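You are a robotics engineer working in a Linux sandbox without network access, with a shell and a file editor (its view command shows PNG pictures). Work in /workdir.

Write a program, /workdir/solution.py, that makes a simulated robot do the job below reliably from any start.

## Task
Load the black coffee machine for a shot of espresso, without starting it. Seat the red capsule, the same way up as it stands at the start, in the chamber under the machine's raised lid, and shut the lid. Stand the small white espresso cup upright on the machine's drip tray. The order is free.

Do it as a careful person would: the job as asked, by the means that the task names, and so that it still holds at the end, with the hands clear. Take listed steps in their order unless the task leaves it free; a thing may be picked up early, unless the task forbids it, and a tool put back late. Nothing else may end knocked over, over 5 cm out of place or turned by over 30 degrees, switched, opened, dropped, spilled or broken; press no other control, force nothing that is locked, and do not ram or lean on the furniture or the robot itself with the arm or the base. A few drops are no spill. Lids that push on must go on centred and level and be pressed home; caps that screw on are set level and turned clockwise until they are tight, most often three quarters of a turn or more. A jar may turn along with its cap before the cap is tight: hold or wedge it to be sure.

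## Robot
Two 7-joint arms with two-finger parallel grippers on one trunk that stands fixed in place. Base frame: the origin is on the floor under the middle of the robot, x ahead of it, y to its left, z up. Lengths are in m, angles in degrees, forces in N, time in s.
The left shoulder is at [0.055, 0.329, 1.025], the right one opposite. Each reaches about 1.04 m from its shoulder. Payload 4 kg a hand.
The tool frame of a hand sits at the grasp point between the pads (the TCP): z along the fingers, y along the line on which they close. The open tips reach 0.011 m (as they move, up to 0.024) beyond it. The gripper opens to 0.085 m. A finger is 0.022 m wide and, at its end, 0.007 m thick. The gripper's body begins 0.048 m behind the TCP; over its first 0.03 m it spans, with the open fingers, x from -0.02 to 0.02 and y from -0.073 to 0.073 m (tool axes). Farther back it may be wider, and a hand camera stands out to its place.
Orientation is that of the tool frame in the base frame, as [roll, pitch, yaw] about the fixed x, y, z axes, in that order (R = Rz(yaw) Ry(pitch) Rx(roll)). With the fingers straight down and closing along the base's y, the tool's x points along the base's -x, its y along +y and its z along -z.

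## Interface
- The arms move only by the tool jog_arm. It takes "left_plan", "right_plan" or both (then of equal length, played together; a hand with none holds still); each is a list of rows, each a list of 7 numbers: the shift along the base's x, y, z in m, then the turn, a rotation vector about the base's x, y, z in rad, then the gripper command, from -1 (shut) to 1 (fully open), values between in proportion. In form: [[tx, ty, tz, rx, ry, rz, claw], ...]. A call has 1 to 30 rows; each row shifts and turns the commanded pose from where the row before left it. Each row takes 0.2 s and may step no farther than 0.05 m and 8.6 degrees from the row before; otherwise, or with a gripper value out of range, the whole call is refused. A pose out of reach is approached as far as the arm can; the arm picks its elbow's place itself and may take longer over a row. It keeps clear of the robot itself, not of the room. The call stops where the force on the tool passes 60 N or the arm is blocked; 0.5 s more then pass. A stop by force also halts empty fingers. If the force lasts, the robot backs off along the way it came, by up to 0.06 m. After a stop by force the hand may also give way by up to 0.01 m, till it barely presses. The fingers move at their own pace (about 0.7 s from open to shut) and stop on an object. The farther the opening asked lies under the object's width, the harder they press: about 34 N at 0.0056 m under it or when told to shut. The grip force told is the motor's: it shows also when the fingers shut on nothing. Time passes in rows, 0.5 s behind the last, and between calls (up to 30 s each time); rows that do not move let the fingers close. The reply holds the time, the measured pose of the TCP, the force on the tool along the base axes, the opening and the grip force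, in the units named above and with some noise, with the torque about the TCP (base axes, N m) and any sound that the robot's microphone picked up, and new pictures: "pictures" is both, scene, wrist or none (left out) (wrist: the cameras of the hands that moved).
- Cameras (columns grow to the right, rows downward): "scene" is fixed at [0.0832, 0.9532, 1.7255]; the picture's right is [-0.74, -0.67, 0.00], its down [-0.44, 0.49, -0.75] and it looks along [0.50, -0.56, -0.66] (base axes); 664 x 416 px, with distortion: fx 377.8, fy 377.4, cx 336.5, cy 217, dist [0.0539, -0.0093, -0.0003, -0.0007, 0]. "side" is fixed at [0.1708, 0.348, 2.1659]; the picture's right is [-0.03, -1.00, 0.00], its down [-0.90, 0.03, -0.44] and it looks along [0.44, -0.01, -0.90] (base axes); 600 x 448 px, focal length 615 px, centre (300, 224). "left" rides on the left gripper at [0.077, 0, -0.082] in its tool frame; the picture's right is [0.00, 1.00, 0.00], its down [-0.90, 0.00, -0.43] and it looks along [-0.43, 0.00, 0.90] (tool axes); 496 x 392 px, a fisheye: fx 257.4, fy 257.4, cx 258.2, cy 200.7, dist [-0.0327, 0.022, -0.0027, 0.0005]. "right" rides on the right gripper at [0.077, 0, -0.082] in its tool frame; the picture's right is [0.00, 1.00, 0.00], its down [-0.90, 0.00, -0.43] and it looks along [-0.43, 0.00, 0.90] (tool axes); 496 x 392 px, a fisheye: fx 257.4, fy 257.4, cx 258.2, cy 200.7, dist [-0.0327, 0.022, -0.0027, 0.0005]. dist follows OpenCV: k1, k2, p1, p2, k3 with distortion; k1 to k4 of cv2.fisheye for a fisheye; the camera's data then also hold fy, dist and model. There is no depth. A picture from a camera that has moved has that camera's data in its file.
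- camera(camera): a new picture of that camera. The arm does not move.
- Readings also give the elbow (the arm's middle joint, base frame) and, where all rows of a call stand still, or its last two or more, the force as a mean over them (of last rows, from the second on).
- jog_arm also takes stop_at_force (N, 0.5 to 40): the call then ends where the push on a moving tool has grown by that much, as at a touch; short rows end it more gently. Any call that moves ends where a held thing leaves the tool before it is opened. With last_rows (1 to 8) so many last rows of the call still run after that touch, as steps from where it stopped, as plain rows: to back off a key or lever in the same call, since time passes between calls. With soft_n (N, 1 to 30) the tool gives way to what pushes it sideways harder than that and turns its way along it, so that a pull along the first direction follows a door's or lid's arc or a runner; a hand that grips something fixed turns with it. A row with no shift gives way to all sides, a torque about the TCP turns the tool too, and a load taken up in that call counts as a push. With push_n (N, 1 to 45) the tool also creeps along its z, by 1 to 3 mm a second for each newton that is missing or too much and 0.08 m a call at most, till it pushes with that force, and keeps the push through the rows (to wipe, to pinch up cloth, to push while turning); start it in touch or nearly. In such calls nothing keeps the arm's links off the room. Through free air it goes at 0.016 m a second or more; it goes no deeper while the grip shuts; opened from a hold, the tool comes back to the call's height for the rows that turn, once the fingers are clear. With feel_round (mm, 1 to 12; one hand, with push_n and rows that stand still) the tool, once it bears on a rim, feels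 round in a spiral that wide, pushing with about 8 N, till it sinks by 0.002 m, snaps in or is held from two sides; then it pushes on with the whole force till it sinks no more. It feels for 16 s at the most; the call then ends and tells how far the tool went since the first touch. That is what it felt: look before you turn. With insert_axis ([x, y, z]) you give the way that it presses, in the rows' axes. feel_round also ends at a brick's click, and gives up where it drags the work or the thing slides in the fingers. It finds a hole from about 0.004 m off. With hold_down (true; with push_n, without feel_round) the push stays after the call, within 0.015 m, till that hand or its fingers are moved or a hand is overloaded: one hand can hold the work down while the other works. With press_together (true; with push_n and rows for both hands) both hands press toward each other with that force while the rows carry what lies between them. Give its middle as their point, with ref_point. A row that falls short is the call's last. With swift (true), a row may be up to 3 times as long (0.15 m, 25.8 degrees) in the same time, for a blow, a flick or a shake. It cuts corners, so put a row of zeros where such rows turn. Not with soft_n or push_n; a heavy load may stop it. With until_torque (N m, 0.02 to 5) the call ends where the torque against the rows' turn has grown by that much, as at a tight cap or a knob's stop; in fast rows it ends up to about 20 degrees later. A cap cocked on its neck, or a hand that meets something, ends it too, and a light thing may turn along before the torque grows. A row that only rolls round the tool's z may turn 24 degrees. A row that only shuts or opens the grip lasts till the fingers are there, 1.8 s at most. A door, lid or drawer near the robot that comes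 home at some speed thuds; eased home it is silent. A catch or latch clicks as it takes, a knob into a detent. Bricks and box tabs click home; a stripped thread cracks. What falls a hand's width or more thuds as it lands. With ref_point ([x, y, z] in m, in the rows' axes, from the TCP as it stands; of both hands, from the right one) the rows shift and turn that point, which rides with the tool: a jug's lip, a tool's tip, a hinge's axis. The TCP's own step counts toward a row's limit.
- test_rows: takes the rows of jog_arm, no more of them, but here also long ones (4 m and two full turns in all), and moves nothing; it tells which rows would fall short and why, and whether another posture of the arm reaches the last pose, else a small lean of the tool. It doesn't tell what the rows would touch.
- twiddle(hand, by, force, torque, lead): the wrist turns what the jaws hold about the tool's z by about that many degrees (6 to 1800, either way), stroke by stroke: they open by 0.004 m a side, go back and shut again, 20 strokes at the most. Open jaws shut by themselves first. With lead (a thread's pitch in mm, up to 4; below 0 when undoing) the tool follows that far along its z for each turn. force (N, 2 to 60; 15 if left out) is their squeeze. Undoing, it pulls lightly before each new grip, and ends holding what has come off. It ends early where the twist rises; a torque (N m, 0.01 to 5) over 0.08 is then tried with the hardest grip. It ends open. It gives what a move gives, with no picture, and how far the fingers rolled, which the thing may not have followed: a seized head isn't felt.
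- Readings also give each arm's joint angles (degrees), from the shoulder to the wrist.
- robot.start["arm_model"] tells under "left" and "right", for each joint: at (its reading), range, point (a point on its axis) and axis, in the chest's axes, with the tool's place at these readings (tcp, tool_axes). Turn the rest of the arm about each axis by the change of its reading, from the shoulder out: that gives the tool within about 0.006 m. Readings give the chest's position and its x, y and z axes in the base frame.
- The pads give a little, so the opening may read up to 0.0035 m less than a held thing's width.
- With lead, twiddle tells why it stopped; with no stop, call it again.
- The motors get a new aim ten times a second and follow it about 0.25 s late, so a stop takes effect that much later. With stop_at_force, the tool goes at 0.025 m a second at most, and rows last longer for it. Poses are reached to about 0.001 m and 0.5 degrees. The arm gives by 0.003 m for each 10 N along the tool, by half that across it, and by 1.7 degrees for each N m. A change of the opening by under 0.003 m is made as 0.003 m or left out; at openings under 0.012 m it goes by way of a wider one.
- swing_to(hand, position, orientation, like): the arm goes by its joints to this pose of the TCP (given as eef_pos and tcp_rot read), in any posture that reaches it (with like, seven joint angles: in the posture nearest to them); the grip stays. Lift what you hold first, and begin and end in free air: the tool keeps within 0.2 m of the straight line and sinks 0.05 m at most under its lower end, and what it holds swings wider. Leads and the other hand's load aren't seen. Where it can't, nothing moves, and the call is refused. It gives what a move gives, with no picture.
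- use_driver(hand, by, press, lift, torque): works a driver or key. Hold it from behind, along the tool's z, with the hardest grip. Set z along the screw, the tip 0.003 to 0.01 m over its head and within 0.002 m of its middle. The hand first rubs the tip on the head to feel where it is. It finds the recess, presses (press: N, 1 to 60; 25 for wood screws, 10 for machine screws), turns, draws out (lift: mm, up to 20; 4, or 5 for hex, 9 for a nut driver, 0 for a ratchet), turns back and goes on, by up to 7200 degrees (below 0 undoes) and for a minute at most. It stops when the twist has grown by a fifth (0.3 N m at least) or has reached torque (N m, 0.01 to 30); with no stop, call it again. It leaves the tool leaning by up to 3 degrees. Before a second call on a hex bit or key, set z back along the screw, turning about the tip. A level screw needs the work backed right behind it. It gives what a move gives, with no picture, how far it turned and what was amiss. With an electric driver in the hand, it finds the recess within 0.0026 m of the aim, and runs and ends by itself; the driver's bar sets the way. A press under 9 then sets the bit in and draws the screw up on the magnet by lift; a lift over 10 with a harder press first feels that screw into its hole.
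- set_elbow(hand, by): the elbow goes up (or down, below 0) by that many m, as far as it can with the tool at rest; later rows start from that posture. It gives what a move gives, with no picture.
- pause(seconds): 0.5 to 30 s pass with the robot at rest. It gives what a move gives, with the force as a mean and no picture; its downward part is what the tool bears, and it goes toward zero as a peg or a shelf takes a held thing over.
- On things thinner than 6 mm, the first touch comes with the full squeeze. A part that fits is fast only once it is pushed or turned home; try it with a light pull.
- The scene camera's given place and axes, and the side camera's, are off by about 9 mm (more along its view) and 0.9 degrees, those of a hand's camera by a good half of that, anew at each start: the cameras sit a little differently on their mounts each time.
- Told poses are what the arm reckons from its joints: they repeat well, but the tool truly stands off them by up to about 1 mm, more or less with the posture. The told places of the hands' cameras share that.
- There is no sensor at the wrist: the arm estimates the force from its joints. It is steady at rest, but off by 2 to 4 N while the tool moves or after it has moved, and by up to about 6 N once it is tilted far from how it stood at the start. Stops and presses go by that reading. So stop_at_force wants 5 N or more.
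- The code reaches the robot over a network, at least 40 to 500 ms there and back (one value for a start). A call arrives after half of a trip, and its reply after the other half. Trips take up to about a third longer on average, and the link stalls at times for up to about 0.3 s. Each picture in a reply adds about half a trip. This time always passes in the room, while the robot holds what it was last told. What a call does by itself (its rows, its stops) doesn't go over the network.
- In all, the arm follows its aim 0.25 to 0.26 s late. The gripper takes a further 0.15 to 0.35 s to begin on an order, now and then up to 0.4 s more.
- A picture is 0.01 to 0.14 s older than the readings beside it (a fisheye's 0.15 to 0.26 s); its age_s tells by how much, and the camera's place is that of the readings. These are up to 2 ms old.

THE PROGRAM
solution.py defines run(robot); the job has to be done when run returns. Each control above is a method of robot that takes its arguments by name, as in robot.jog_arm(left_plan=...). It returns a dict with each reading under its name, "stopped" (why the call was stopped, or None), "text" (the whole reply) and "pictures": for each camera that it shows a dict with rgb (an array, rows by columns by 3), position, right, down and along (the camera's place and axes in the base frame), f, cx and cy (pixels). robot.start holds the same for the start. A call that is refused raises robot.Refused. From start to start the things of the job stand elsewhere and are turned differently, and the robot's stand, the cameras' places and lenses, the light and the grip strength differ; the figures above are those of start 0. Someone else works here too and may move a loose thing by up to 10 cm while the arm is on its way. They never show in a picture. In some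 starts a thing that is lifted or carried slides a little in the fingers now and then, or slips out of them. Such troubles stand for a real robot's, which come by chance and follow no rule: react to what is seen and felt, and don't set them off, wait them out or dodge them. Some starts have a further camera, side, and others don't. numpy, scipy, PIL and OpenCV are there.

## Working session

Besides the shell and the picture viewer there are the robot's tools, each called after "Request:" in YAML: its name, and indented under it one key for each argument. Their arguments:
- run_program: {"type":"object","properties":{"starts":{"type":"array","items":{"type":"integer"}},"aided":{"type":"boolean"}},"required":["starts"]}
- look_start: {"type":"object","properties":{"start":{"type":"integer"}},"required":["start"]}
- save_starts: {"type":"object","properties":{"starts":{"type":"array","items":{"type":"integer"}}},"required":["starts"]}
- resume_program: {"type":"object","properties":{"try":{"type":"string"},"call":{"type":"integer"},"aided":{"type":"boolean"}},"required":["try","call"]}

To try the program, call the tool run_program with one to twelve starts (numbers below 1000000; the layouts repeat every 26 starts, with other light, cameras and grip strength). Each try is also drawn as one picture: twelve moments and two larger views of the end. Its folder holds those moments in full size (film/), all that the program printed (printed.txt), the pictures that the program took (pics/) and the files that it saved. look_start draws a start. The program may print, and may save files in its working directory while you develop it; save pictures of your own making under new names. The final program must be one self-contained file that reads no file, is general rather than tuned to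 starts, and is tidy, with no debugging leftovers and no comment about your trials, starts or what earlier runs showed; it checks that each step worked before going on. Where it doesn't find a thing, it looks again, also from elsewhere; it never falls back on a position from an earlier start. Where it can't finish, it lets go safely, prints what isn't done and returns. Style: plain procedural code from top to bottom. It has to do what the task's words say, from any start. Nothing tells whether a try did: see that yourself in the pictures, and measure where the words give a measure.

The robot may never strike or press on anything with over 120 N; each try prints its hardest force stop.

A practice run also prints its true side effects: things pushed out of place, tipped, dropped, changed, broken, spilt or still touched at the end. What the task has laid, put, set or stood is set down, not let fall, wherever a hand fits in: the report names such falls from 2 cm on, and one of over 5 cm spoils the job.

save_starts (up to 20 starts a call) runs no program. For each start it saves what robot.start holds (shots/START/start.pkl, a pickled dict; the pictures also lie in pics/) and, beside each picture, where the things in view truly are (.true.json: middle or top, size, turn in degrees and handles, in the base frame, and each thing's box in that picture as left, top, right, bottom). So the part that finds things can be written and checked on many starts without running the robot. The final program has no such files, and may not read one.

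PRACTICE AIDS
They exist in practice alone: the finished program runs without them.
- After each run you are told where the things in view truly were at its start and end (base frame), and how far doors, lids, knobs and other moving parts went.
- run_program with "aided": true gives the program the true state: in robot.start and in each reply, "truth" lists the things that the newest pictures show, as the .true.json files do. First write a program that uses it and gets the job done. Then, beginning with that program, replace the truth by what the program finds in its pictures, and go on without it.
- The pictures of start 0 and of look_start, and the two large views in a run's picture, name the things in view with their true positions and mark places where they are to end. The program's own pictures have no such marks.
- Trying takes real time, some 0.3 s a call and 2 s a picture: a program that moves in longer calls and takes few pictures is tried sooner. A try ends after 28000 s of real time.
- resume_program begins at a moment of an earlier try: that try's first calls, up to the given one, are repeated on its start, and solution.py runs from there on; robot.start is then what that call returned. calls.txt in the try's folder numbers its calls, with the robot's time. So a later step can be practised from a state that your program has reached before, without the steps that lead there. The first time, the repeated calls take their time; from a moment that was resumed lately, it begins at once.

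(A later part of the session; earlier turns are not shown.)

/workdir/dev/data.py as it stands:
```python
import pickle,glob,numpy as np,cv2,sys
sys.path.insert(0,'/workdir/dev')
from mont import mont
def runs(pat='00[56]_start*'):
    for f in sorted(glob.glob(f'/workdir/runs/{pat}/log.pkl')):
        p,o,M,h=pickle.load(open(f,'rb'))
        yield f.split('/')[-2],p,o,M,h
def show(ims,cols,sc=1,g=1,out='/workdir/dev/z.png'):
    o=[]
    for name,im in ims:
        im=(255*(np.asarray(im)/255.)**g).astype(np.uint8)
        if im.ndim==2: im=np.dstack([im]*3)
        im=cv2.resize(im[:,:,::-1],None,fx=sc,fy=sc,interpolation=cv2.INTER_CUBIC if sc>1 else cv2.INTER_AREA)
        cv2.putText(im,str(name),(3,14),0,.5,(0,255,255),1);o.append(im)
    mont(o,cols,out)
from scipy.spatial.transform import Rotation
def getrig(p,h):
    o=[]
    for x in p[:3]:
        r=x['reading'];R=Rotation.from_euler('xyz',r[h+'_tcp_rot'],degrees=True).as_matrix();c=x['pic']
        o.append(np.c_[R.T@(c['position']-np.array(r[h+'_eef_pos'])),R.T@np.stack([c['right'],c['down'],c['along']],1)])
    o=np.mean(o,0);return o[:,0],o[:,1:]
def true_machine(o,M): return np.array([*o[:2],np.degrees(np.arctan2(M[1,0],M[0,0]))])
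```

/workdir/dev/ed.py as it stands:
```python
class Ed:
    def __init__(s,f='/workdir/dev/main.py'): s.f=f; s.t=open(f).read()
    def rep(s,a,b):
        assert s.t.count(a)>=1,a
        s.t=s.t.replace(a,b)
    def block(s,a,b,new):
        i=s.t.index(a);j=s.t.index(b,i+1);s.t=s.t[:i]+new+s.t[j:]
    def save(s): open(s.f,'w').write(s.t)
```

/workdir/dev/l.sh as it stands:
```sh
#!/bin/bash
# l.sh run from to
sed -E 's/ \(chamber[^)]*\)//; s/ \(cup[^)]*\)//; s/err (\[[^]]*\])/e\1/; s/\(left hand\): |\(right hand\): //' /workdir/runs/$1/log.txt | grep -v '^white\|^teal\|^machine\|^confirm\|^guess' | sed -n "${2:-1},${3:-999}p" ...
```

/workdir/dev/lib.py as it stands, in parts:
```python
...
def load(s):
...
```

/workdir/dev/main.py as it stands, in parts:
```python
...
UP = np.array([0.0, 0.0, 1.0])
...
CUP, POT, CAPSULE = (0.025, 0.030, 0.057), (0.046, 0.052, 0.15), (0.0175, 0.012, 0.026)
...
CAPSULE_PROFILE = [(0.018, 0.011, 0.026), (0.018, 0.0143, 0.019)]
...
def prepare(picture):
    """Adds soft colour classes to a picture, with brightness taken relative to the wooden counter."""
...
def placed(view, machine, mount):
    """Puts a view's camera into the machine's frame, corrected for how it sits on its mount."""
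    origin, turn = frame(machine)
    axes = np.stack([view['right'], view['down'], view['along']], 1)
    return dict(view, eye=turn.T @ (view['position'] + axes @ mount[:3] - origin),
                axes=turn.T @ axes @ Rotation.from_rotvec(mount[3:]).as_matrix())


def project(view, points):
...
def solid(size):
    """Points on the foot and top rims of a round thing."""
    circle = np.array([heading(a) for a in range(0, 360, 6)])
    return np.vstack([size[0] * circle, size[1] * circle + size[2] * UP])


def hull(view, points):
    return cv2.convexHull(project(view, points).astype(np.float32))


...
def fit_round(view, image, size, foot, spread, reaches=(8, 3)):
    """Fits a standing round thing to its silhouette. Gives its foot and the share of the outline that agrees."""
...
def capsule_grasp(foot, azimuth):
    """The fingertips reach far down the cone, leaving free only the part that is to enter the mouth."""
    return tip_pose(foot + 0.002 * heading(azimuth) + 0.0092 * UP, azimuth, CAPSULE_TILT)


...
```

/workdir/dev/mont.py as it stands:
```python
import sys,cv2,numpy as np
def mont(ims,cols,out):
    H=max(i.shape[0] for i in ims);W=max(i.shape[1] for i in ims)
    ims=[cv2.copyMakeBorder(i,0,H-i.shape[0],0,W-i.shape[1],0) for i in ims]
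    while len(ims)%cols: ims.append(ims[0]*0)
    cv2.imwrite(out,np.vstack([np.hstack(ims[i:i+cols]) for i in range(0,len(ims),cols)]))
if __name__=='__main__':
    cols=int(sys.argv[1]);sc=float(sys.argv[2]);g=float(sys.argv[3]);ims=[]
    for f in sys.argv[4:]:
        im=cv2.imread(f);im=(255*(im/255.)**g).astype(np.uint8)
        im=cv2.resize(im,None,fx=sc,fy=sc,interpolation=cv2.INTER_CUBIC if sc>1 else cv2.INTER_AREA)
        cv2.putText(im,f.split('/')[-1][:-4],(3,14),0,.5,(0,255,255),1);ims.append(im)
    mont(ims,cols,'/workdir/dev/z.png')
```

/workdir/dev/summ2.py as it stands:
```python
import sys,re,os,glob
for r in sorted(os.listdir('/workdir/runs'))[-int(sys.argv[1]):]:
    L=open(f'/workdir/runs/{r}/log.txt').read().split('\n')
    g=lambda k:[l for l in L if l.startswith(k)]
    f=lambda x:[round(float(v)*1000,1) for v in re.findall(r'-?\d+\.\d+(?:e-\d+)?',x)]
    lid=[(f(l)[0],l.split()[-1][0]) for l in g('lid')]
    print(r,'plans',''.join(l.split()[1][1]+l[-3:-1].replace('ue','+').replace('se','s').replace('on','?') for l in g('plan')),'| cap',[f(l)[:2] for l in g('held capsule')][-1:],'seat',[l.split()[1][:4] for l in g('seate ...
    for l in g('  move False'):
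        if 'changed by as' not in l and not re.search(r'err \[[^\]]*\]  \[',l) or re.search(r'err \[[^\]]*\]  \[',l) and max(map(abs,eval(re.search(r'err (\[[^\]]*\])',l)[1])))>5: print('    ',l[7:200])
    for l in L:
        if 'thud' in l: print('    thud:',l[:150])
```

```bash
cd /workdir; python3 dev/summ2.py 8
```

```text
020_start11 plans a+u+ | cap [[-1.8, -0.8]] seat ['0.93'] cup [[2.0, -0.1, -4.2]] lid [(5.8, 'F'), (0.8, 'T')] unreach 0
020_start13 plans a+u+ | cap [[-0.6, -0.0]] seat ['0.92'] cup [[2.4, 0.5, -4.2]] lid [(5.0, 'F'), (0.2, 'T')] unreach 0
020_start14 plans a+u+usu+ | cap [[-0.4, -0.1]] seat ['0.92'] cup [[2.8, 0.6, -3.8]] lid [(5.7, 'F'), (1.1, 'T')] unreach 23
     False [-0.212,-0.203,0.975,60.0,66.0] err [-1.7,-8.2,23.4,0.1,-0.2]  [155,-17,174,145,40,-51,-10] (-0.4 -1.0 2.3) 0.0848 55.7 
     False [-0.36,-0.06,1.21,20.857,45.0] err [15.4,-12.0,-17.5,-0.0,-2.2]  [175,-34,92,78,-101,-102,87] (-0.2 -0.7 1.5) 0.0851 81.8 
020_start16 plans a+u+ | cap [[-0.4, 0.2]] seat ['0.93'] cup [[2.2, 0.2, -3.4]] lid [(5.4, 'F'), (0.4, 'T')] unreach 0
020_start17 plans a+u+ | cap [[-1.4, 0.8]] seat ['0.91'] cup [[4.5, -0.1, -5.8]] lid [(3.5, 'F'), (-1.5, 'T')] unreach 0
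020_start18 plans a+u+ | cap [[-0.5, 0.4]] seat ['0.96'] cup [[1.3, -0.1, -3.4]] lid [(6.0, 'F'), (1.3, 'T')] unreach 0
020_start2 plans a+u+u+ | cap [[-3.4, -1.5]] seat ['0.89'] cup [[3.9, -0.1, -3.9]] lid [(5.7, 'F'), (0.9, 'T')] unreach 0
     False [-0.123,0.0,1.006,0.0,66.0] err [-17.9,-90.3,8.6,15.8,0.0] 7 (left hand): the held thing left the tool; the comman [-125,-46,-106,119,28,-29,-68] (-2.1 -4.8 -1.4) 0.0499 64.3 
020_start9 plans a+u+ | cap [[-1.4, -0.2]] seat ['0.94'] cup [[1.2, -0.4, -3.9]] lid [(5.7, 'F'), (1.2, 'T')] unreach 0
```

```bash
cd /workdir; W=170 dev/l.sh 020_start2 16 30 | grep -v '^capsule\|^cup'; grep 'look 1[0-3]' runs/020_start2/log.txt | sed -E 's/\(capsule.*\(cup/(cup/' | cut -c1-90; echo; grep -v 'look\|^cup\|^capsule\|^white\|^teal\|^held\|^machine\|unreach' runs/020_start14/log.txt | sed -E 's/err \[[^]]*\]//; s/\(-?[0-9.]+ -?[0-9.]+ -?[0-9.]+\)//' | cut -c1-140 | sed -n 3,50p
```

```text
  look 4 look_for (capsule [-0.1573,0.1504,0.92] -114 0)
  move True [-0.168,0.149,0.951,10.0,57.0] e[-0.7,0.6,1.0,-0.1,0.3]  [-64,42,-49,113,-16,-20,48] (-4.2 -3.9 -1.1) 0.0605 28.3 
  look 5 look_for (capsule [-0.1573,0.1504,0.92] -114 0)
  grip 0.026 0.0295 20.1 
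  move True [-0.169,0.146,0.991,10.0,57.0] e[0.2,0.3,-0.3,-0.1,0.3]  [-64,36,-48,112,-18,-14,47] (-1.9 -2.3 -2.2) 0.0295 31.9 
  move True [-0.061,-0.001,1.183,3.444,57.0] e[-0.1,-1.1,-0.1,0.3,-0.1]  [-13,19,-4,83,-12,21,16] (-1.2 -4.6 -1.7) 0.0295 37.2 
  look 6 lower_into_chamber (capsule [-0.0518,-0.0002,1.15] -117 1)
mouth [-0.0001,0.0003,-0.0] 28
held capsule [-0.001,-0.0001,-0.0] 0.5
  move True [-0.01,-0.001,1.181,3.444,57.0] e[0.1,0.2,-0.6,0.3,-0.1]  [-10,26,-1,72,-10,24,13] (-4.3 -3.6 -1.2) 0.0288 39.4 
  look 7 lower_into_chamber (capsule [0.0003,0.0006,1.142] -115 2)
held capsule [-0.0034,-0.0015,-0.0] 0.4167
  move True [-0.008,0.001,1.16,3.444,57.0] e[-0.2,0.1,1.6,-0.3,0.0]  [-12,27,-3,74,-11,21,15] (-1.4 -5.1 0.4) 0.0288 42.5 
  look 10 look_for (cup [-0.162,-0.1922,0.92] -114 0)
  look 11 look_for (cup [-0.162,-0.1922,0.92] -114 0)
  look 12 survey (cup [-0.135,-0.1239,0.92] -125 0)
  look 13 look_for (cup [-0.135,-0.1239,0.92] -125 0)

  move True [-0.3,0.0,1.22,21.74,55.0]   [84,41,84,70,-6,58,-43]  0.0851 11.2 
confirm [0.8486,-0.3137,-42.1435] 0.7
  move True [-0.119,-0.012,1.19,5.732,60.0]   [58,50,80,60,-11,54,-45]  0.0851 13.5 
  move True [-0.103,-0.061,1.19,30.816,60.0]   [58,25,64,89,-9,20,-15]  0.0851 15.6 
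  grip 0.085 0.0851 0.0 
  move True [-0.36,-0.06,1.21,20.857,45.0]   [94,33,88,75,-5,65,-42]  0.0851 18.5 
  grip 0.06 0.0605 0.1 
plan capsule {place=[-0.2453,0.0379,0.92] lean=0 azimuth=0} ([-0.2539,0.0306,0.951,40.0,57.0] [-0.0106,-0.004,1.1605,20.8568,57.0] True)
  move True [-0.267,0.02,1.001,40.0,57.0]   [71,40,58,106,-10,1,-30]  0.0605 23.4 
  move True [-0.256,0.033,0.951,40.0,57.0]   [66,45,52,106,-12,-5,-31]  0.0605 26.3 
  grip 0.026 0.0301 16.6 
  move True [-0.254,0.031,0.991,40.0,57.0]   [67,41,55,104,-10,0,-29]  0.0301 29.8 
  move True [-0.061,-0.004,1.183,20.857,57.0]   [48,41,64,65,-14,39,-26]  0.0301 35.2 
mouth [0.0003,0.0003,0.0] 25
  move True [-0.01,-0.004,1.181,20.857,57.0]   [38,43,59,58,-17,40,-23]  0.0301 37.3 
  move True [-0.01,-0.004,1.16,20.857,57.0]   [39,43,59,63,-17,36,-23]  0.0301 40.2 
  grip 0.045 0.0448 0.0 
  move True [-0.08,-0.012,1.183,20.756,57.003]   [52,40,67,69,-14,38,-26]  0.0448 44.2 
seated 0.9208
  grip 0.085 0.0848 0.0 
  move True [-0.36,-0.06,1.21,20.857,45.0]   [94,32,86,75,-3,65,-43]  0.0848 48.9 
  grip 0.085 0.0848 0.1 
plan cup {place=[-0.2093,-0.2035,0.92] lean=0 azimuth=15.0} ([-0.2108,-0.2061,0.975,60.0,66.0] [-0.013,0.0002,0.991,-3.0,66.0] True)
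  move True [-0.22,-0.222,1.025,60.0,66.0]   [138,-11,157,144,43,-43,-14]  0.0848 53.4 
  move False [-0.212,-0.203,0.975,60.0,66.0]   [155,-17,174,145,40,-51,-10]  0.0848 55.7 
  move True [-0.22,-0.222,1.025,60.0,66.0]   [151,-11,172,144,47,-46,-18]  0.0848 57.4 
plan cup {place=[-0.2109,-0.1997,0.92] lean=0 azimuth=19.5} ([-0.2139,-0.1997,0.975,-0.5,25.0] [-0.2128,-0.181,0.975,20.0,25.0] False)
  move True [-0.222,-0.2,1.025,-0.5,25.0]   [159,-23,129,95,-134,-67,90]  0.0848 64.5 
  move True [-0.213,-0.201,0.975,-0.5,25.0]   [158,-28,128,101,-126,-63,82]  0.0848 67.7 
  grip 0.05 0.0592 30.6 
  move True [-0.214,-0.2,1.015,-0.5,25.0]   [156,-26,125,96,-130,-67,87]  0.0592 71.5 
  move True [-0.213,-0.181,0.985,20.0,25.0]   [149,-27,120,103,-126,-55,103]  0.0592 73.5 
  move False [-0.213,-0.181,0.97,20.0,25.0]  7 (right hand): the force on the tool changed by as muc [150,-27,122,104,-125,-53,102]  0.0592 
  grip 0.085 0.0851 0.0 
  move True [-0.212,-0.181,1.025,20.243,25.2]   [147,-24,117,99,-131,-59,108]  0.0851 79.1 
  grip 0.085 0.0851 0.0 
  move False [-0.36,-0.06,1.21,20.857,45.0]   [175,-34,92,78,-101,-102,87]  0.0851 81.8 
  grip 0.085 0.0851 0.1 
plan cup {place=[-0.2084,-0.1824,0.92] lean=0 azimuth=36.0} ([-0.2114,-0.1825,0.975,1.0,66.0] [-0.0129,-0.0006,0.991,12.0,66.0] True)
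  move True [-0.23,-0.183,1.025,1.0,66.0]   [74,34,50,116,64,43,-128]  0.0851 98.1 
  move True [-0.212,-0.18,0.975,1.0,66.0]   [71,42,50,117,68,35,-137]  0.0851 101.2 
  grip 0.05 0.0596 29.9 
  move True [-0.211,-0.182,1.015,1.0,66.0]   [72,36,50,116,67,39,-131]  0.0596 105.1 
  move True [-0.123,-0.001,1.006,12.0,66.0]   [52,48,41,87,60,31,-111]  0.0596 109.1 
  move True [-0.016,-0.001,1.007,12.0,66.0]   [38,51,39,77,59,24,-105]  0.0596 114.4 
  move True [-0.016,-0.001,0.99,12.0,66.0]   [39,53,40,78,59,24,-107]  0.0596 116.8 
  grip 0.078 0.0785 0.1 
  move True [-0.123,-0.002,1.036,12.104,65.802]   [51,45,40,85,57,33,-106]  0.0785 121.3 
```

```bash
cd /workdir/dev; python3 - <<'E'
from ed import Ed
e=Ed()
e.rep("def fit_round(view, image, size, foot,","def fit_round(view, image, shape, foot,")
e.rep("    shape, start = solid(size), foot\n","    start = foot\n")
e.rep("view['blue'], CUP,","view['blue'], solid(CUP),")
e.rep("view['redness'], CAPSULE,","view['redness'], solid(*CAPSULE_PARTS),")
e.rep("CAPSULE_PROFILE = ","CAPSULE_PARTS = ")
e.rep("np.vstack([solid(part) for part in CAPSULE_PROFILE])","solid(*CAPSULE_PARTS)")
e.rep('''def solid(size):
    """Points on the foot and top rims of a round thing."""''','''def solid(*sizes):
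    """Points on the foot and top rims of round parts."""''')
e.rep("return np.vstack([size[0] * circle, size[1] * circle + size[2] * UP])","return np.vstack([rim for foot, top, height in sizes for rim in (foot * circle, top * circle + height * UP)])")
e.save()
import pickle,numpy as np
a=pickle.load(open('../shots/14/start.pkl','rb'))['arm_model']['right'];P=np.array(a['point'])
print(np.linalg.norm(P[3]-P[1]),np.linalg.norm(P[5]-P[3]),np.linalg.norm(a['tcp']-P[5]),a['range'])
E
cat > t14.py <<'E'
import main,pickle,glob,sys
from main import *
main.LOG=lambda *a:None
np.set_printoptions(precision=1,suppress=True,linewidth=200)
D=[]
for f in sorted(glob.glob('../runs/0[12]*/pics.pkl')):
    for q in pickle.load(open(f,'rb')):
        t=[x for x in q['truth'] if x[0]=='capsule']
        if q['tag']=='lower_into_chamber' and t:
            D.append((f[8:19],placed(prepare(q['pic']),q['machine'],q['mount']),t[0][1],q['here']))
for parts,sp,re in eval(sys.argv[1]):
    E=[]
    for n,v,t,q in D:
        ex=q[:3]-capsule_grasp(np.zeros(3),q[3])[:3]
        f,a=fit_round(v,v['redness'],solid(*parts),ex,sp,re)
        E.append([*(1000*(f-t)),100*a,1000*(t-ex)[2]])
    E=np.array(E);k=[i for i,d in enumerate(D) if d[0]=='020_start2/'][-1]
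    print(parts,sp,re,len(E),'\n  mean',E.mean(0),'sd',E.std(0),'min',E.min(0),'max',E.max(0),'slid',E[k])
E
python3 t14.py "[([CAPSULE],[.005,.003,1e-5],(12,4,3)),([CAPSULE],[.003,.002,.008],(12,4,3)),(CAPSULE_PARTS,[.003,.002,.008],(12,4,3)),(CAPSULE_PARTS,[.001,.0007,.008],(8,4,3))]"
python3 - <<'E'
import pickle,sys
sys.argv=['','[]']
from t14 import *
from data import show
ims=[]
for n,v,t,q in [d for d in D if d[0]=='020_start2/']+D[-2:]:
    im=cv2.resize(v['rgb'],None,fx=4,fy=4,interpolation=cv2.INTER_CUBIC)
    cv2.polylines(im,[(hull(v,solid(*CAPSULE_PARTS)+t)*4+1.5).astype(np.int32)],True,(0,255,0),1)
    c=(project(v,t)*4).astype(int);ims.append((n,im[c[1]-200:c[1]+180,c[0]-190:c[0]+190]))
show(ims,4,1,.7)
E
```

```text
0.42086567928497093 0.31442107117685353 0.3095000646203487 [[-175.0, 175.0], [-126.0, 126.0], [-175.0, 175.0], [2.0, 145.0], [-175.0, 175.0], [-117.0, 117.0], [-175.0, 175.0]]
[(0.0175, 0.012, 0.026)] [0.005, 0.003, 1e-05] (12, 4, 3) 20 
  mean [ 0.  -0.1  1.1 61.  -1.1] sd [ 0.8  1.   2.  10.1  2. ] min [-2.6 -2.  -1.5 37.5 -7.9] max [ 1.   1.4  7.9 72.9  1.5] slid [-2.6 -2.   7.9 41.7 -7.9]
[(0.0175, 0.012, 0.026)] [0.003, 0.002, 0.008] (12, 4, 3) 20 
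  mean [ 0.8  0.1 -2.5 73.  -1.1] sd [0.5 0.6 1.  3.6 2. ] min [-0.5 -0.9 -4.4 66.7 -7.9] max [ 1.5  1.3  0.1 81.2  1.5] slid [-0.5 -0.3  0.1 72.9 -7.9]
[(0.018, 0.011, 0.026), (0.018, 0.0143, 0.019)] [0.003, 0.002, 0.008] (12, 4, 3) 20 
  mean [ 1.4  0.3 -3.1 65.  -1.1] sd [0.6 0.6 1.4 3.2 2. ] min [ 0.2 -0.8 -6.4 58.3 -7.9] max [ 2.2  1.5 -1.1 70.8  1.5] slid [ 0.2 -0.2 -1.1 64.6 -7.9]
[(0.018, 0.011, 0.026), (0.018, 0.0143, 0.019)] [0.001, 0.0007, 0.008] (8, 4, 3) 20 
  mean [ 1.9  0.3 -1.8 59.5 -1.1] sd [ 1.6  0.7  3.4 14.4  2. ] min [ 0.3 -0.8 -7.8 20.8 -7.9] max [ 5.9  1.6  8.9 72.9  1.5] slid [ 0.3 -0.3 -1.4 66.7 -7.9]
```

View /workdir/dev/z.png

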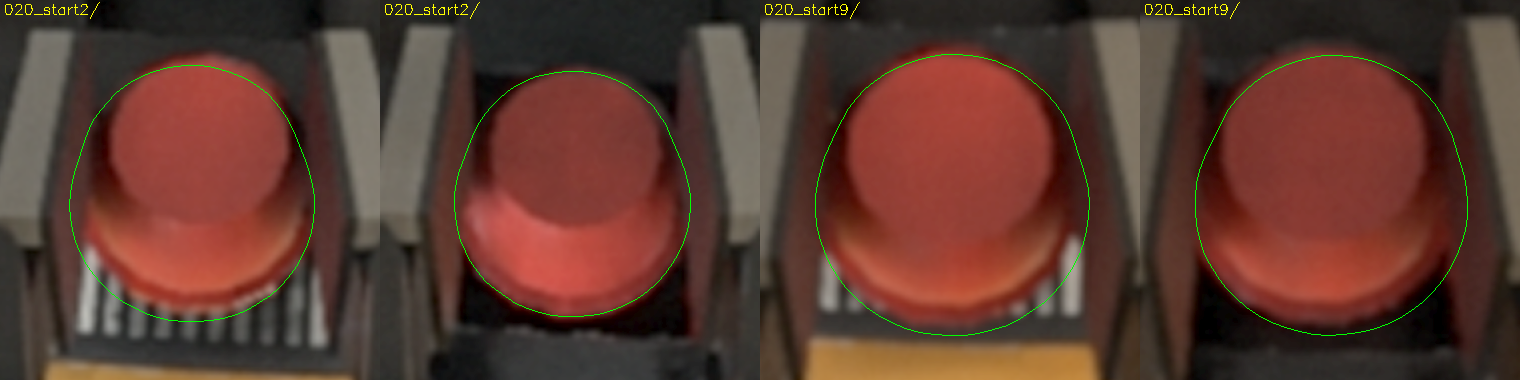

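```bash
cd /workdir; wc -l dev/main.py; sed -n 1,330p dev/main.py
```

```text
958 dev/main.py
"""Load the capsule coffee machine: red capsule into the chamber, cup onto the drip tray, lid shut.

Once the machine is found, places are given in its frame: the origin lies on the floor under the chamber,
x runs toward the machine's back, y to the left, z up. A pose of the hand is [x, y, z, azimuth, tilt]:
the fingers close level, point toward the azimuth and are tilted up from straight down, the camera on top.
"""
import cv2
import numpy as np
from scipy.ndimage import map_coordinates
from scipy.optimize import least_squares
from scipy.spatial.transform import Rotation

UP = np.array([0.0, 0.0, 1.0])
COUNTER, TRAY_TOP, CHAMBER_FLOOR, HEAD_TOP = 0.92, 0.936, 1.11, 1.1385
MOUTH = 0.0205
HINGE = np.array([0.061, 0.0, 1.146])
SHUT_TAB_TOP = 1.1505

# Round things: radius at the foot, radius at the top, height.
CUP, POT, CAPSULE = (0.025, 0.030, 0.057), (0.046, 0.052, 0.15), (0.0175, 0.012, 0.026)
HANDLE = np.array([[.038, .047], [.048, .046], [.057, .040], [.061, .030], [.056, .020], [.046, .014]])
CAPSULE_PARTS = [(0.018, 0.011, 0.026), (0.018, 0.0143, 0.019)]
LYING = 100

# Boxes that the hand keeps out of: x from, x to, y from, y to, z from, z to.
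KEEP_OUT = np.array([
    [-0.061, 0.05, -0.064, 0.064, 0.80, 0.936],  # drip tray
    [-0.036, 0.05, -0.048, 0.048, 1.07, 1.139],  # brewing head
    [-0.018, 0.00, -0.009, 0.009, 1.05, 1.070],  # spout
    [0.000, 0.06, -0.042, 0.042, 1.20, 1.260],   # raised lid
    [0.046, 0.35, -0.300, 0.064, 0.80, 1.200],   # body and the back of the counter
    [-0.080, 0.35, 0.190, 0.700, 0.80, 1.240],   # microwave
    [0.015, 0.35, -0.220, 0.900, 1.34, 2.000],   # wall cupboard
    [-0.900, 0.35, -1.500, 1.000, 0.80, 0.922],  # counter
])
MOUNT_SPREAD = np.array([0.004, 0.004, 0.005, 0.008, 0.008, 0.008])

# Finger openings: to reach round a thing and to hold it. The tapered capsule is held only lightly.
OPENING = {'cup': 0.085, 'capsule': 0.06}
SQUEEZE = {'cup': 0.05, 'capsule': 0.026}
CUP_TILT, CAPSULE_TILT, LID_TILT = 66, 57, 66


# ---------------------------------------------------------------- geometry

def heading(azimuth):
    return np.array([np.cos(np.radians(azimuth)), np.sin(np.radians(azimuth)), 0.0])


def wrap(angle):
    return (angle + 180) % 360 - 180


def lattice(*values):
    return np.stack(np.meshgrid(*values, indexing='ij'), -1).reshape(-1, len(values)).astype(float)


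def frame(machine):
    """Origin and axes, in the base frame, of a machine that stands at [x, y, yaw]."""
    return np.array([*machine[:2], 0.0]), Rotation.from_euler('z', machine[2], degrees=True).as_matrix()


def hand_axes(azimuth, tilt):
    ahead, c, s = heading(azimuth), np.cos(np.radians(tilt)), np.sin(np.radians(tilt))
    x, z = c * ahead + s * UP, s * ahead - c * UP
    return np.stack([x, np.cross(z, x), z], 1)


def pose(point, azimuth, tilt):
    return np.array([*point, azimuth, tilt], float)


def tip_pose(point, azimuth, tilt):
    """The pose that puts the lower corner of the nearly shut fingertips at a point."""
    return pose(point - hand_axes(azimuth, tilt) @ [-0.011, 0, 0.023], azimuth, tilt)


def shifted(q, by):
    return q + np.array([*by, 0, 0])


# ---------------------------------------------------------------- pictures

def ramp(x, none, full):
    return np.clip((x - none) / (full - none), 0, 1)


def prepare(picture):
    """Adds soft colour classes to a picture, with brightness taken relative to the wooden counter."""
    r, g, b = cv2.GaussianBlur(picture['rgb'].astype(np.float32) / 255, (0, 0), 0.7).transpose(2, 0, 1)
    warmth = (r - b) / (r + 0.05)
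    wood = ramp(warmth, 0.3, 0.45) * ramp((g - b) / (np.abs(r - b) + 0.02), 0.25, 0.4)
    level = np.percentile(r[wood > 0.5], 75) if (wood > 0.5).sum() > 500 else 0.8
    bright = np.maximum(np.maximum(r, g), b) / level
    redness = (r - np.maximum(g, b) - np.abs(g - b)) / level
    return dict(picture, bright=bright, shade=np.log(bright + 0.04), blue=b / level, redness=redness,
                wood=wood * ramp(bright, 0.3, 0.5), dark=ramp(bright, 0.55, 0.35),
                grey=ramp(b / level, 0.15, 0.35) * ramp(warmth, 0.6, 0.4),
                white=ramp(b / level, 0.35, 0.55) * ramp(warmth, 0.5, 0.35),
                red=ramp(redness, 0.15, 0.25), teal=ramp((g - r) / (g + 0.15), 0.12, 0.25))


def placed(view, machine, mount):
    """Puts a view's camera into the machine's frame, corrected for how it sits on its mount."""
    origin, turn = frame(machine)
    axes = np.stack([view['right'], view['down'], view['along']], 1)
    return dict(view, eye=turn.T @ (view['position'] + axes @ mount[:3] - origin),
                axes=turn.T @ axes @ Rotation.from_rotvec(mount[3:]).as_matrix())


def project(view, points):
    x, y, z = np.moveaxis((points - view['eye']) @ view['axes'], -1, 0)
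    k = view.get('dist', np.zeros(5))
    if view.get('model') == 'fisheye':
        r = np.hypot(x, y) + 1e-12
        angle = np.arctan2(r, z)
        scale = angle / r * np.polyval([*k[::-1], 1], angle ** 2)
    else:
        z = np.maximum(z, 1e-3)
        scale = np.polyval([k[4], k[1], k[0], 1], np.minimum((x * x + y * y) / z ** 2, 1.5)) / z
    return np.stack([view['cx'] + view['f'] * scale * x, view['cy'] + view.get('fy', view['f']) * scale * y], -1)


def sample(image, pixels, outside=0.0):
    return map_coordinates(image, [pixels[..., 1], pixels[..., 0]], order=1, cval=outside)


def share(view, kind, points):
    """How much of each set of points shows a colour class."""
    return sample(view[kind], project(view, points)).mean(-1)


def best_shift(image, pixels, normals, reach):
    """The shift of an outline at which the image rises most across it."""
    shifts = lattice(*[np.arange(-reach, reach + 1)] * 2)[:, None]
    rise = sample(image, pixels + shifts + 2 * normals, np.nan) - sample(image, pixels + shifts - 2 * normals, np.nan)
    return shifts[np.nan_to_num(np.clip(rise, -0.8, 0.8)).mean(1).argmax(), 0]


def edges(image, pixels, normals, reach):
    """The steepest rise of the image along each normal: where it lies and how steep it is."""
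    t = np.arange(-reach - 1, reach + 1.01, 0.25)
    line = pixels[:, None] + t[:, None] * normals[:, None]
    aside = (normals[:, ::-1] * [1, -1])[:, None]
    profile = np.mean([sample(image, line + k * aside, np.nan) for k in (-1, 0, 1)], 0)
    rise = np.nan_to_num(profile[:, 8:] - profile[:, :-8])
    peak, index = rise.max(1), rise.argmax(1)
    weight = np.maximum(rise - 0.7 * peak[:, None], 0) * (np.abs(np.arange(rise.shape[1]) - index[:, None]) < 7) + 1e-9
    offset = weight @ t[4:-4] / weight.sum(1)
    return pixels + normals * offset[:, None], peak * (index > 0) * (index < rise.shape[1] - 1)


def settle(misses, start, prior, spread):
    """Robust least squares on misses in pixels, drawn lightly toward a prior."""
    x = start
    for scale in (3.0, 0.8):
        def cost(x):
            m = misses(x) / scale
            return np.r_[scale * np.sign(m) * np.sqrt(np.log1p(m * m)), 1.5 * (x - prior) / spread]
        x = least_squares(cost, x, x_scale=spread).x
    return x


# ---------------------------------------------------------------- finding the machine

def machine_match(view, spots, yaw):
    """How much the picture looks like a dark tray, head and body with a silver side on bare wood."""
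    turn = frame([0, 0, yaw])[1]
    score = 1.0
    for kind, points in (('dark', lattice([-.053, -.035], [-.056, -.04], [TRAY_TOP])),
                         ('dark', lattice([-.053, -.035], [.056, .04], [TRAY_TOP])),
                         ('dark', lattice([-.025, .02], [-.035, .035], [HEAD_TOP])),
                         ('dark', lattice([-.034], [-.035, 0, .035], [1.08, 1.12])),
                         ('dark', lattice([.046], [-.035, .035], [.96, 1.0])),
                         ('wood', lattice([-.075, -.09], [-.06, -.02, .02, .06], [COUNTER])),
                         ('wood', lattice([-.055, -.02, .015, .05], [.082], [COUNTER])),
                         ('wood', lattice([-.06, -.045, -.03], [-.08], [COUNTER]))):
        score = score * (0.05 + 0.95 * share(view, kind, spots[:, None] + points @ turn.T))
    side = (view['eye'] - spots) @ turn[:, 1]
    panel = lattice([.08, .16], [0], [.98, 1.04, 1.1]) @ turn.T + (spots + 0.061 * np.sign(side)[:, None] * turn[:, 1])[:, None]
    return score * np.where(np.abs(side) > 0.2, 0.1 + 0.9 * share(view, 'grey', panel), 0.7)


def search_machine(view, guess, spans):
    """The best [x, y, yaw] for the machine within spans of a guess, and its score."""
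    view = placed(view, np.zeros(3), np.zeros(6))
    for steps in ([0.01, 0.01, 8], [0.004, 0.004, 2]):
        xs, ys, yaws = [middle + np.arange(-span, span + step / 2, step) for middle, span, step in zip(guess, spans, steps)]
        spots = lattice(xs, ys, [0])
        score = np.array([machine_match(view, spots, yaw) for yaw in yaws])
        weight = score * (score > 0.8 * score.max()) * (np.linalg.norm(spots - spots[score.max(0).argmax()], axis=1) < 0.05)
        guess, spans = np.array([*(weight.sum(0) @ spots[:, :2]), weight.sum(1) @ yaws]) / weight.sum(), [0.024, 0.024, 12]
    return guess, score.max()


def stroke(start, end, count, outward):
    """Points on a straight edge, each with the edge's direction and its brighter side."""
    return np.array([[p, np.subtract(end, start), outward] for p in np.linspace(start, end, count)])


def outline(view, part):
    """Edges of the chamber's mouth or the tray, or, in the tool's frame, of an open finger's pad."""
    if part == 'mouth':
        return np.vstack([stroke([x, -.014, HEAD_TOP], [x, .014, HEAD_TOP], 8, [x, 0, 0]) for x in (-.0196, .0214)]
                         + [stroke([-.014, k * MOUTH, HEAD_TOP], [.014, k * MOUTH, HEAD_TOP], 8, [0, k, 0]) for k in (-1, 1)])
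    if part == 'tray':
        sides = [(k, COUNTER + 0.003 if k * view['eye'][1] > 0.064 else TRAY_TOP - 0.002) for k in (-1, 1)]
        return np.vstack([stroke([-.0584, -.052, COUNTER + 0.003], [-.0584, .052, COUNTER + 0.003], 12, [-1, 0, 0])]
                         + [stroke([-.05, k * .0644, z], [.03, k * .0644, z], 10, [0, k, 0]) for k, z in sides])
    k = 1 if part == 'right pad' else -1
    return np.vstack([stroke([-.008, k * .0429, .0126], [.006, k * .0429, .0126], 6, [0, 0, 1]),
                      stroke([-.011, k * .0429, -.012], [-.011, k * .0429, .008], 6, [-1, 0, 0]),
                      stroke([.011, k * .0442, -.008], [.011, k * .0442, .006], 6, [1, 0, 0])])


def measure(view, part, reach):
    """Model points of a part whose edge shows in the picture, with the pixels and normals found for them."""
    points, along, outward = outline(view, part).transpose(1, 0, 2)
    pixels = project(view, points)
    normals = (project(view, points + 0.01 * along) - pixels)[:, ::-1] * [1, -1]
    normals *= (np.sign(((project(view, points + 0.001 * outward) - pixels) * normals).sum(1)) / np.linalg.norm(normals, axis=1))[:, None]
    found, rise = edges(view['bright'], pixels + best_shift(view['shade'], pixels, normals, reach), normals, 3)
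    outer, inner = found + 3 * normals, found - 3 * normals
    good = (rise > 0) & (sample(view['shade'], outer) - sample(view['shade'], inner) > 0.25) & (sample(view['dark'], inner) > 0.5)
    if part in ('mouth', 'tray'):
        good &= sample(view['dark' if part == 'mouth' else 'wood'], outer) > 0.5
    return points[good], found[good], normals[good]


def fit_edges(jobs, start, spread, reach):
    """Fits [machine, mount] to (view, part) jobs. Also gives the number of edge points that agree."""
    def camera(view, part, x):
        return placed(view, np.zeros(3) if 'pad' in part else x[:3], x[3:])

    def misses(x):
        return np.concatenate([((project(camera(*job, x), points) - found) * normals).sum(1)
                               for job, (points, found, normals) in zip(jobs, seen)])

    x = start
    for wide in (True, False):
        seen = [measure(camera(view, part, x), part, (28 if 'pad' in part else reach) if wide else 3) for view, part in jobs]
        x = settle(misses, x, start, spread)
    return x, int((np.abs(misses(x)) < 2).sum())


# ---------------------------------------------------------------- finding loose things

def solid(*sizes):
    """Points on the foot and top rims of round parts."""
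    circle = np.array([heading(a) for a in range(0, 360, 6)])
    return np.vstack([rim for foot, top, height in sizes for rim in (foot * circle, top * circle + height * UP)])


def hull(view, points):
    return cv2.convexHull(project(view, points).astype(np.float32))


def round_score(view, kind, size, spots):
    """How well a round thing of a colour class would stand out from its surroundings at each spot."""
    foot, top, height = size
    ahead = (spots - view['eye']) * [1, 1, 0]
    ahead /= np.linalg.norm(ahead, axis=1)[:, None] + 1e-9
    aside = np.cross(UP, ahead)

    def ring(radius, z, angles, kind=kind):
        a = np.radians(angles)[:, None]
        return share(view, kind, (spots + z * UP)[:, None] + radius * (np.cos(a) * ahead[:, None] + np.sin(a) * aside[:, None]))

    around, wide = np.arange(0, 360, 45), max(foot, top) + 0.007
    score = ring(top - 0.003, height, around) ** 2
    for inside in (ring(foot - 0.004, 0.002, around, 'wood'), *[ring(foot / 3, height / 2, around, k) for k in ('wood', 'dark')]):
        score = score * (1 - 0.4 * inside)
    for out in (ring(wide, height, [-40, 0, 40]), ring(foot + 0.012, 0, [140, 180, 220]),
                *[(ring(wide, height, [a]) + ring(wide, height / 3, [a])) / 2 for a in (-90, 90)]):
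        score = score * (1 - 0.7 * out)
    return score


def fit_round(view, image, shape, foot, spread, reaches=(8, 3)):
    """Fits a standing round thing to its silhouette. Gives its foot and the share of the outline that agrees."""
    start = foot

    def misses(x):
        return ((project(view, points + x) - found) * normals).sum(1)[good]

    for reach in reaches:
        order = cv2.convexHull(project(view, shape + foot).astype(np.float32), returnPoints=False).ravel()
        loop = shape[np.r_[order, order[0]]]
        length = np.r_[0, np.cumsum(np.linalg.norm(np.diff(project(view, loop + foot), axis=0), axis=1))]
        points = np.stack([np.interp(np.arange(48) * length[-1] / 48, length, axis) for axis in loop.T], 1)
        pixels = project(view, points + foot)
        normals = (np.roll(pixels, -1, 0) - np.roll(pixels, 1, 0))[:, ::-1] * [1, -1]
        normals *= (np.sign(((pixels - pixels.mean(0)) * normals).sum(1)) / np.linalg.norm(normals, axis=1))[:, None]
        found, rise = edges(-image, pixels, normals, reach)
        good = rise > 0.05
        foot = settle(misses, foot, start, np.array(spread))
    return foot, (np.abs(misses(foot)) < 1.5).sum() / 48


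def handle_azimuth(view, foot, last):
    """The direction in which a white strip stands out from the cup's body; in doubt, the one last seen."""
    body, angles, scores = hull(view, solid(CUP) + foot), np.arange(-180, 180, 3), []
    for angle in angles:
        points = foot + HANDLE[:, :1] * heading(angle) + HANDLE[:, 1:] * UP
        points = points[[cv2.pointPolygonTest(body, tuple(p), True) < -2 for p in project(view, points).tolist()]]
        white = [sample(view['white'], project(view, points + d * heading(angle + 90))).sum() for d in (-.002, .002, -.014, .014)]
        scores.append((sum(white[:2]) - 0.3 * sum(white[2:]) - max(white[2:])) / (len(points) + 1))
    scores = np.array(scores) + 0.01
    if last is not None:
        scores += 0.3 * ramp(np.abs(wrap(angles - last)), 40, 10)
    off = wrap(angles - angles[scores.argmax()])
    return wrap(angles[scores.argmax()] + off[(np.abs(off) < 25) & (scores >= 0.85 * scores.max())].mean())


def standing_spots(step):
    """Places on the counter round the machine, and on its tray."""
    spots = lattice(np.arange(-0.275, 0.03, step), np.arange(-0.46, 0.4, step), [COUNTER])
    tray = lattice(np.arange(-0.05, 0.025, step), np.arange(-0.05, 0.051, step), [TRAY_TOP])
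    return np.vstack([spots[(spots[:, 0] < -0.07) | (np.abs(spots[:, 1]) > 0.075)], tray])


def find_cup(view, last=None):
    """The upright cup on the counter or the tray, with the direction of its handle, or None."""
    spots = standing_spots(0.003)
    score, guesses = round_score(view, 'white', CUP, spots), [last['place']] if last else []
    for _ in range(4):
        guesses.append(spots[score.argmax()])
        score = score * (np.linalg.norm(spots - guesses[-1], axis=1) > 0.02)
    foot, agree = max((fit_round(view, view['blue'], solid(CUP), guess, [0.01, 0.01, 1e-5]) for guess in guesses), key=lambda fit: fit[1])
    LOG('cup', foot, agree)
```

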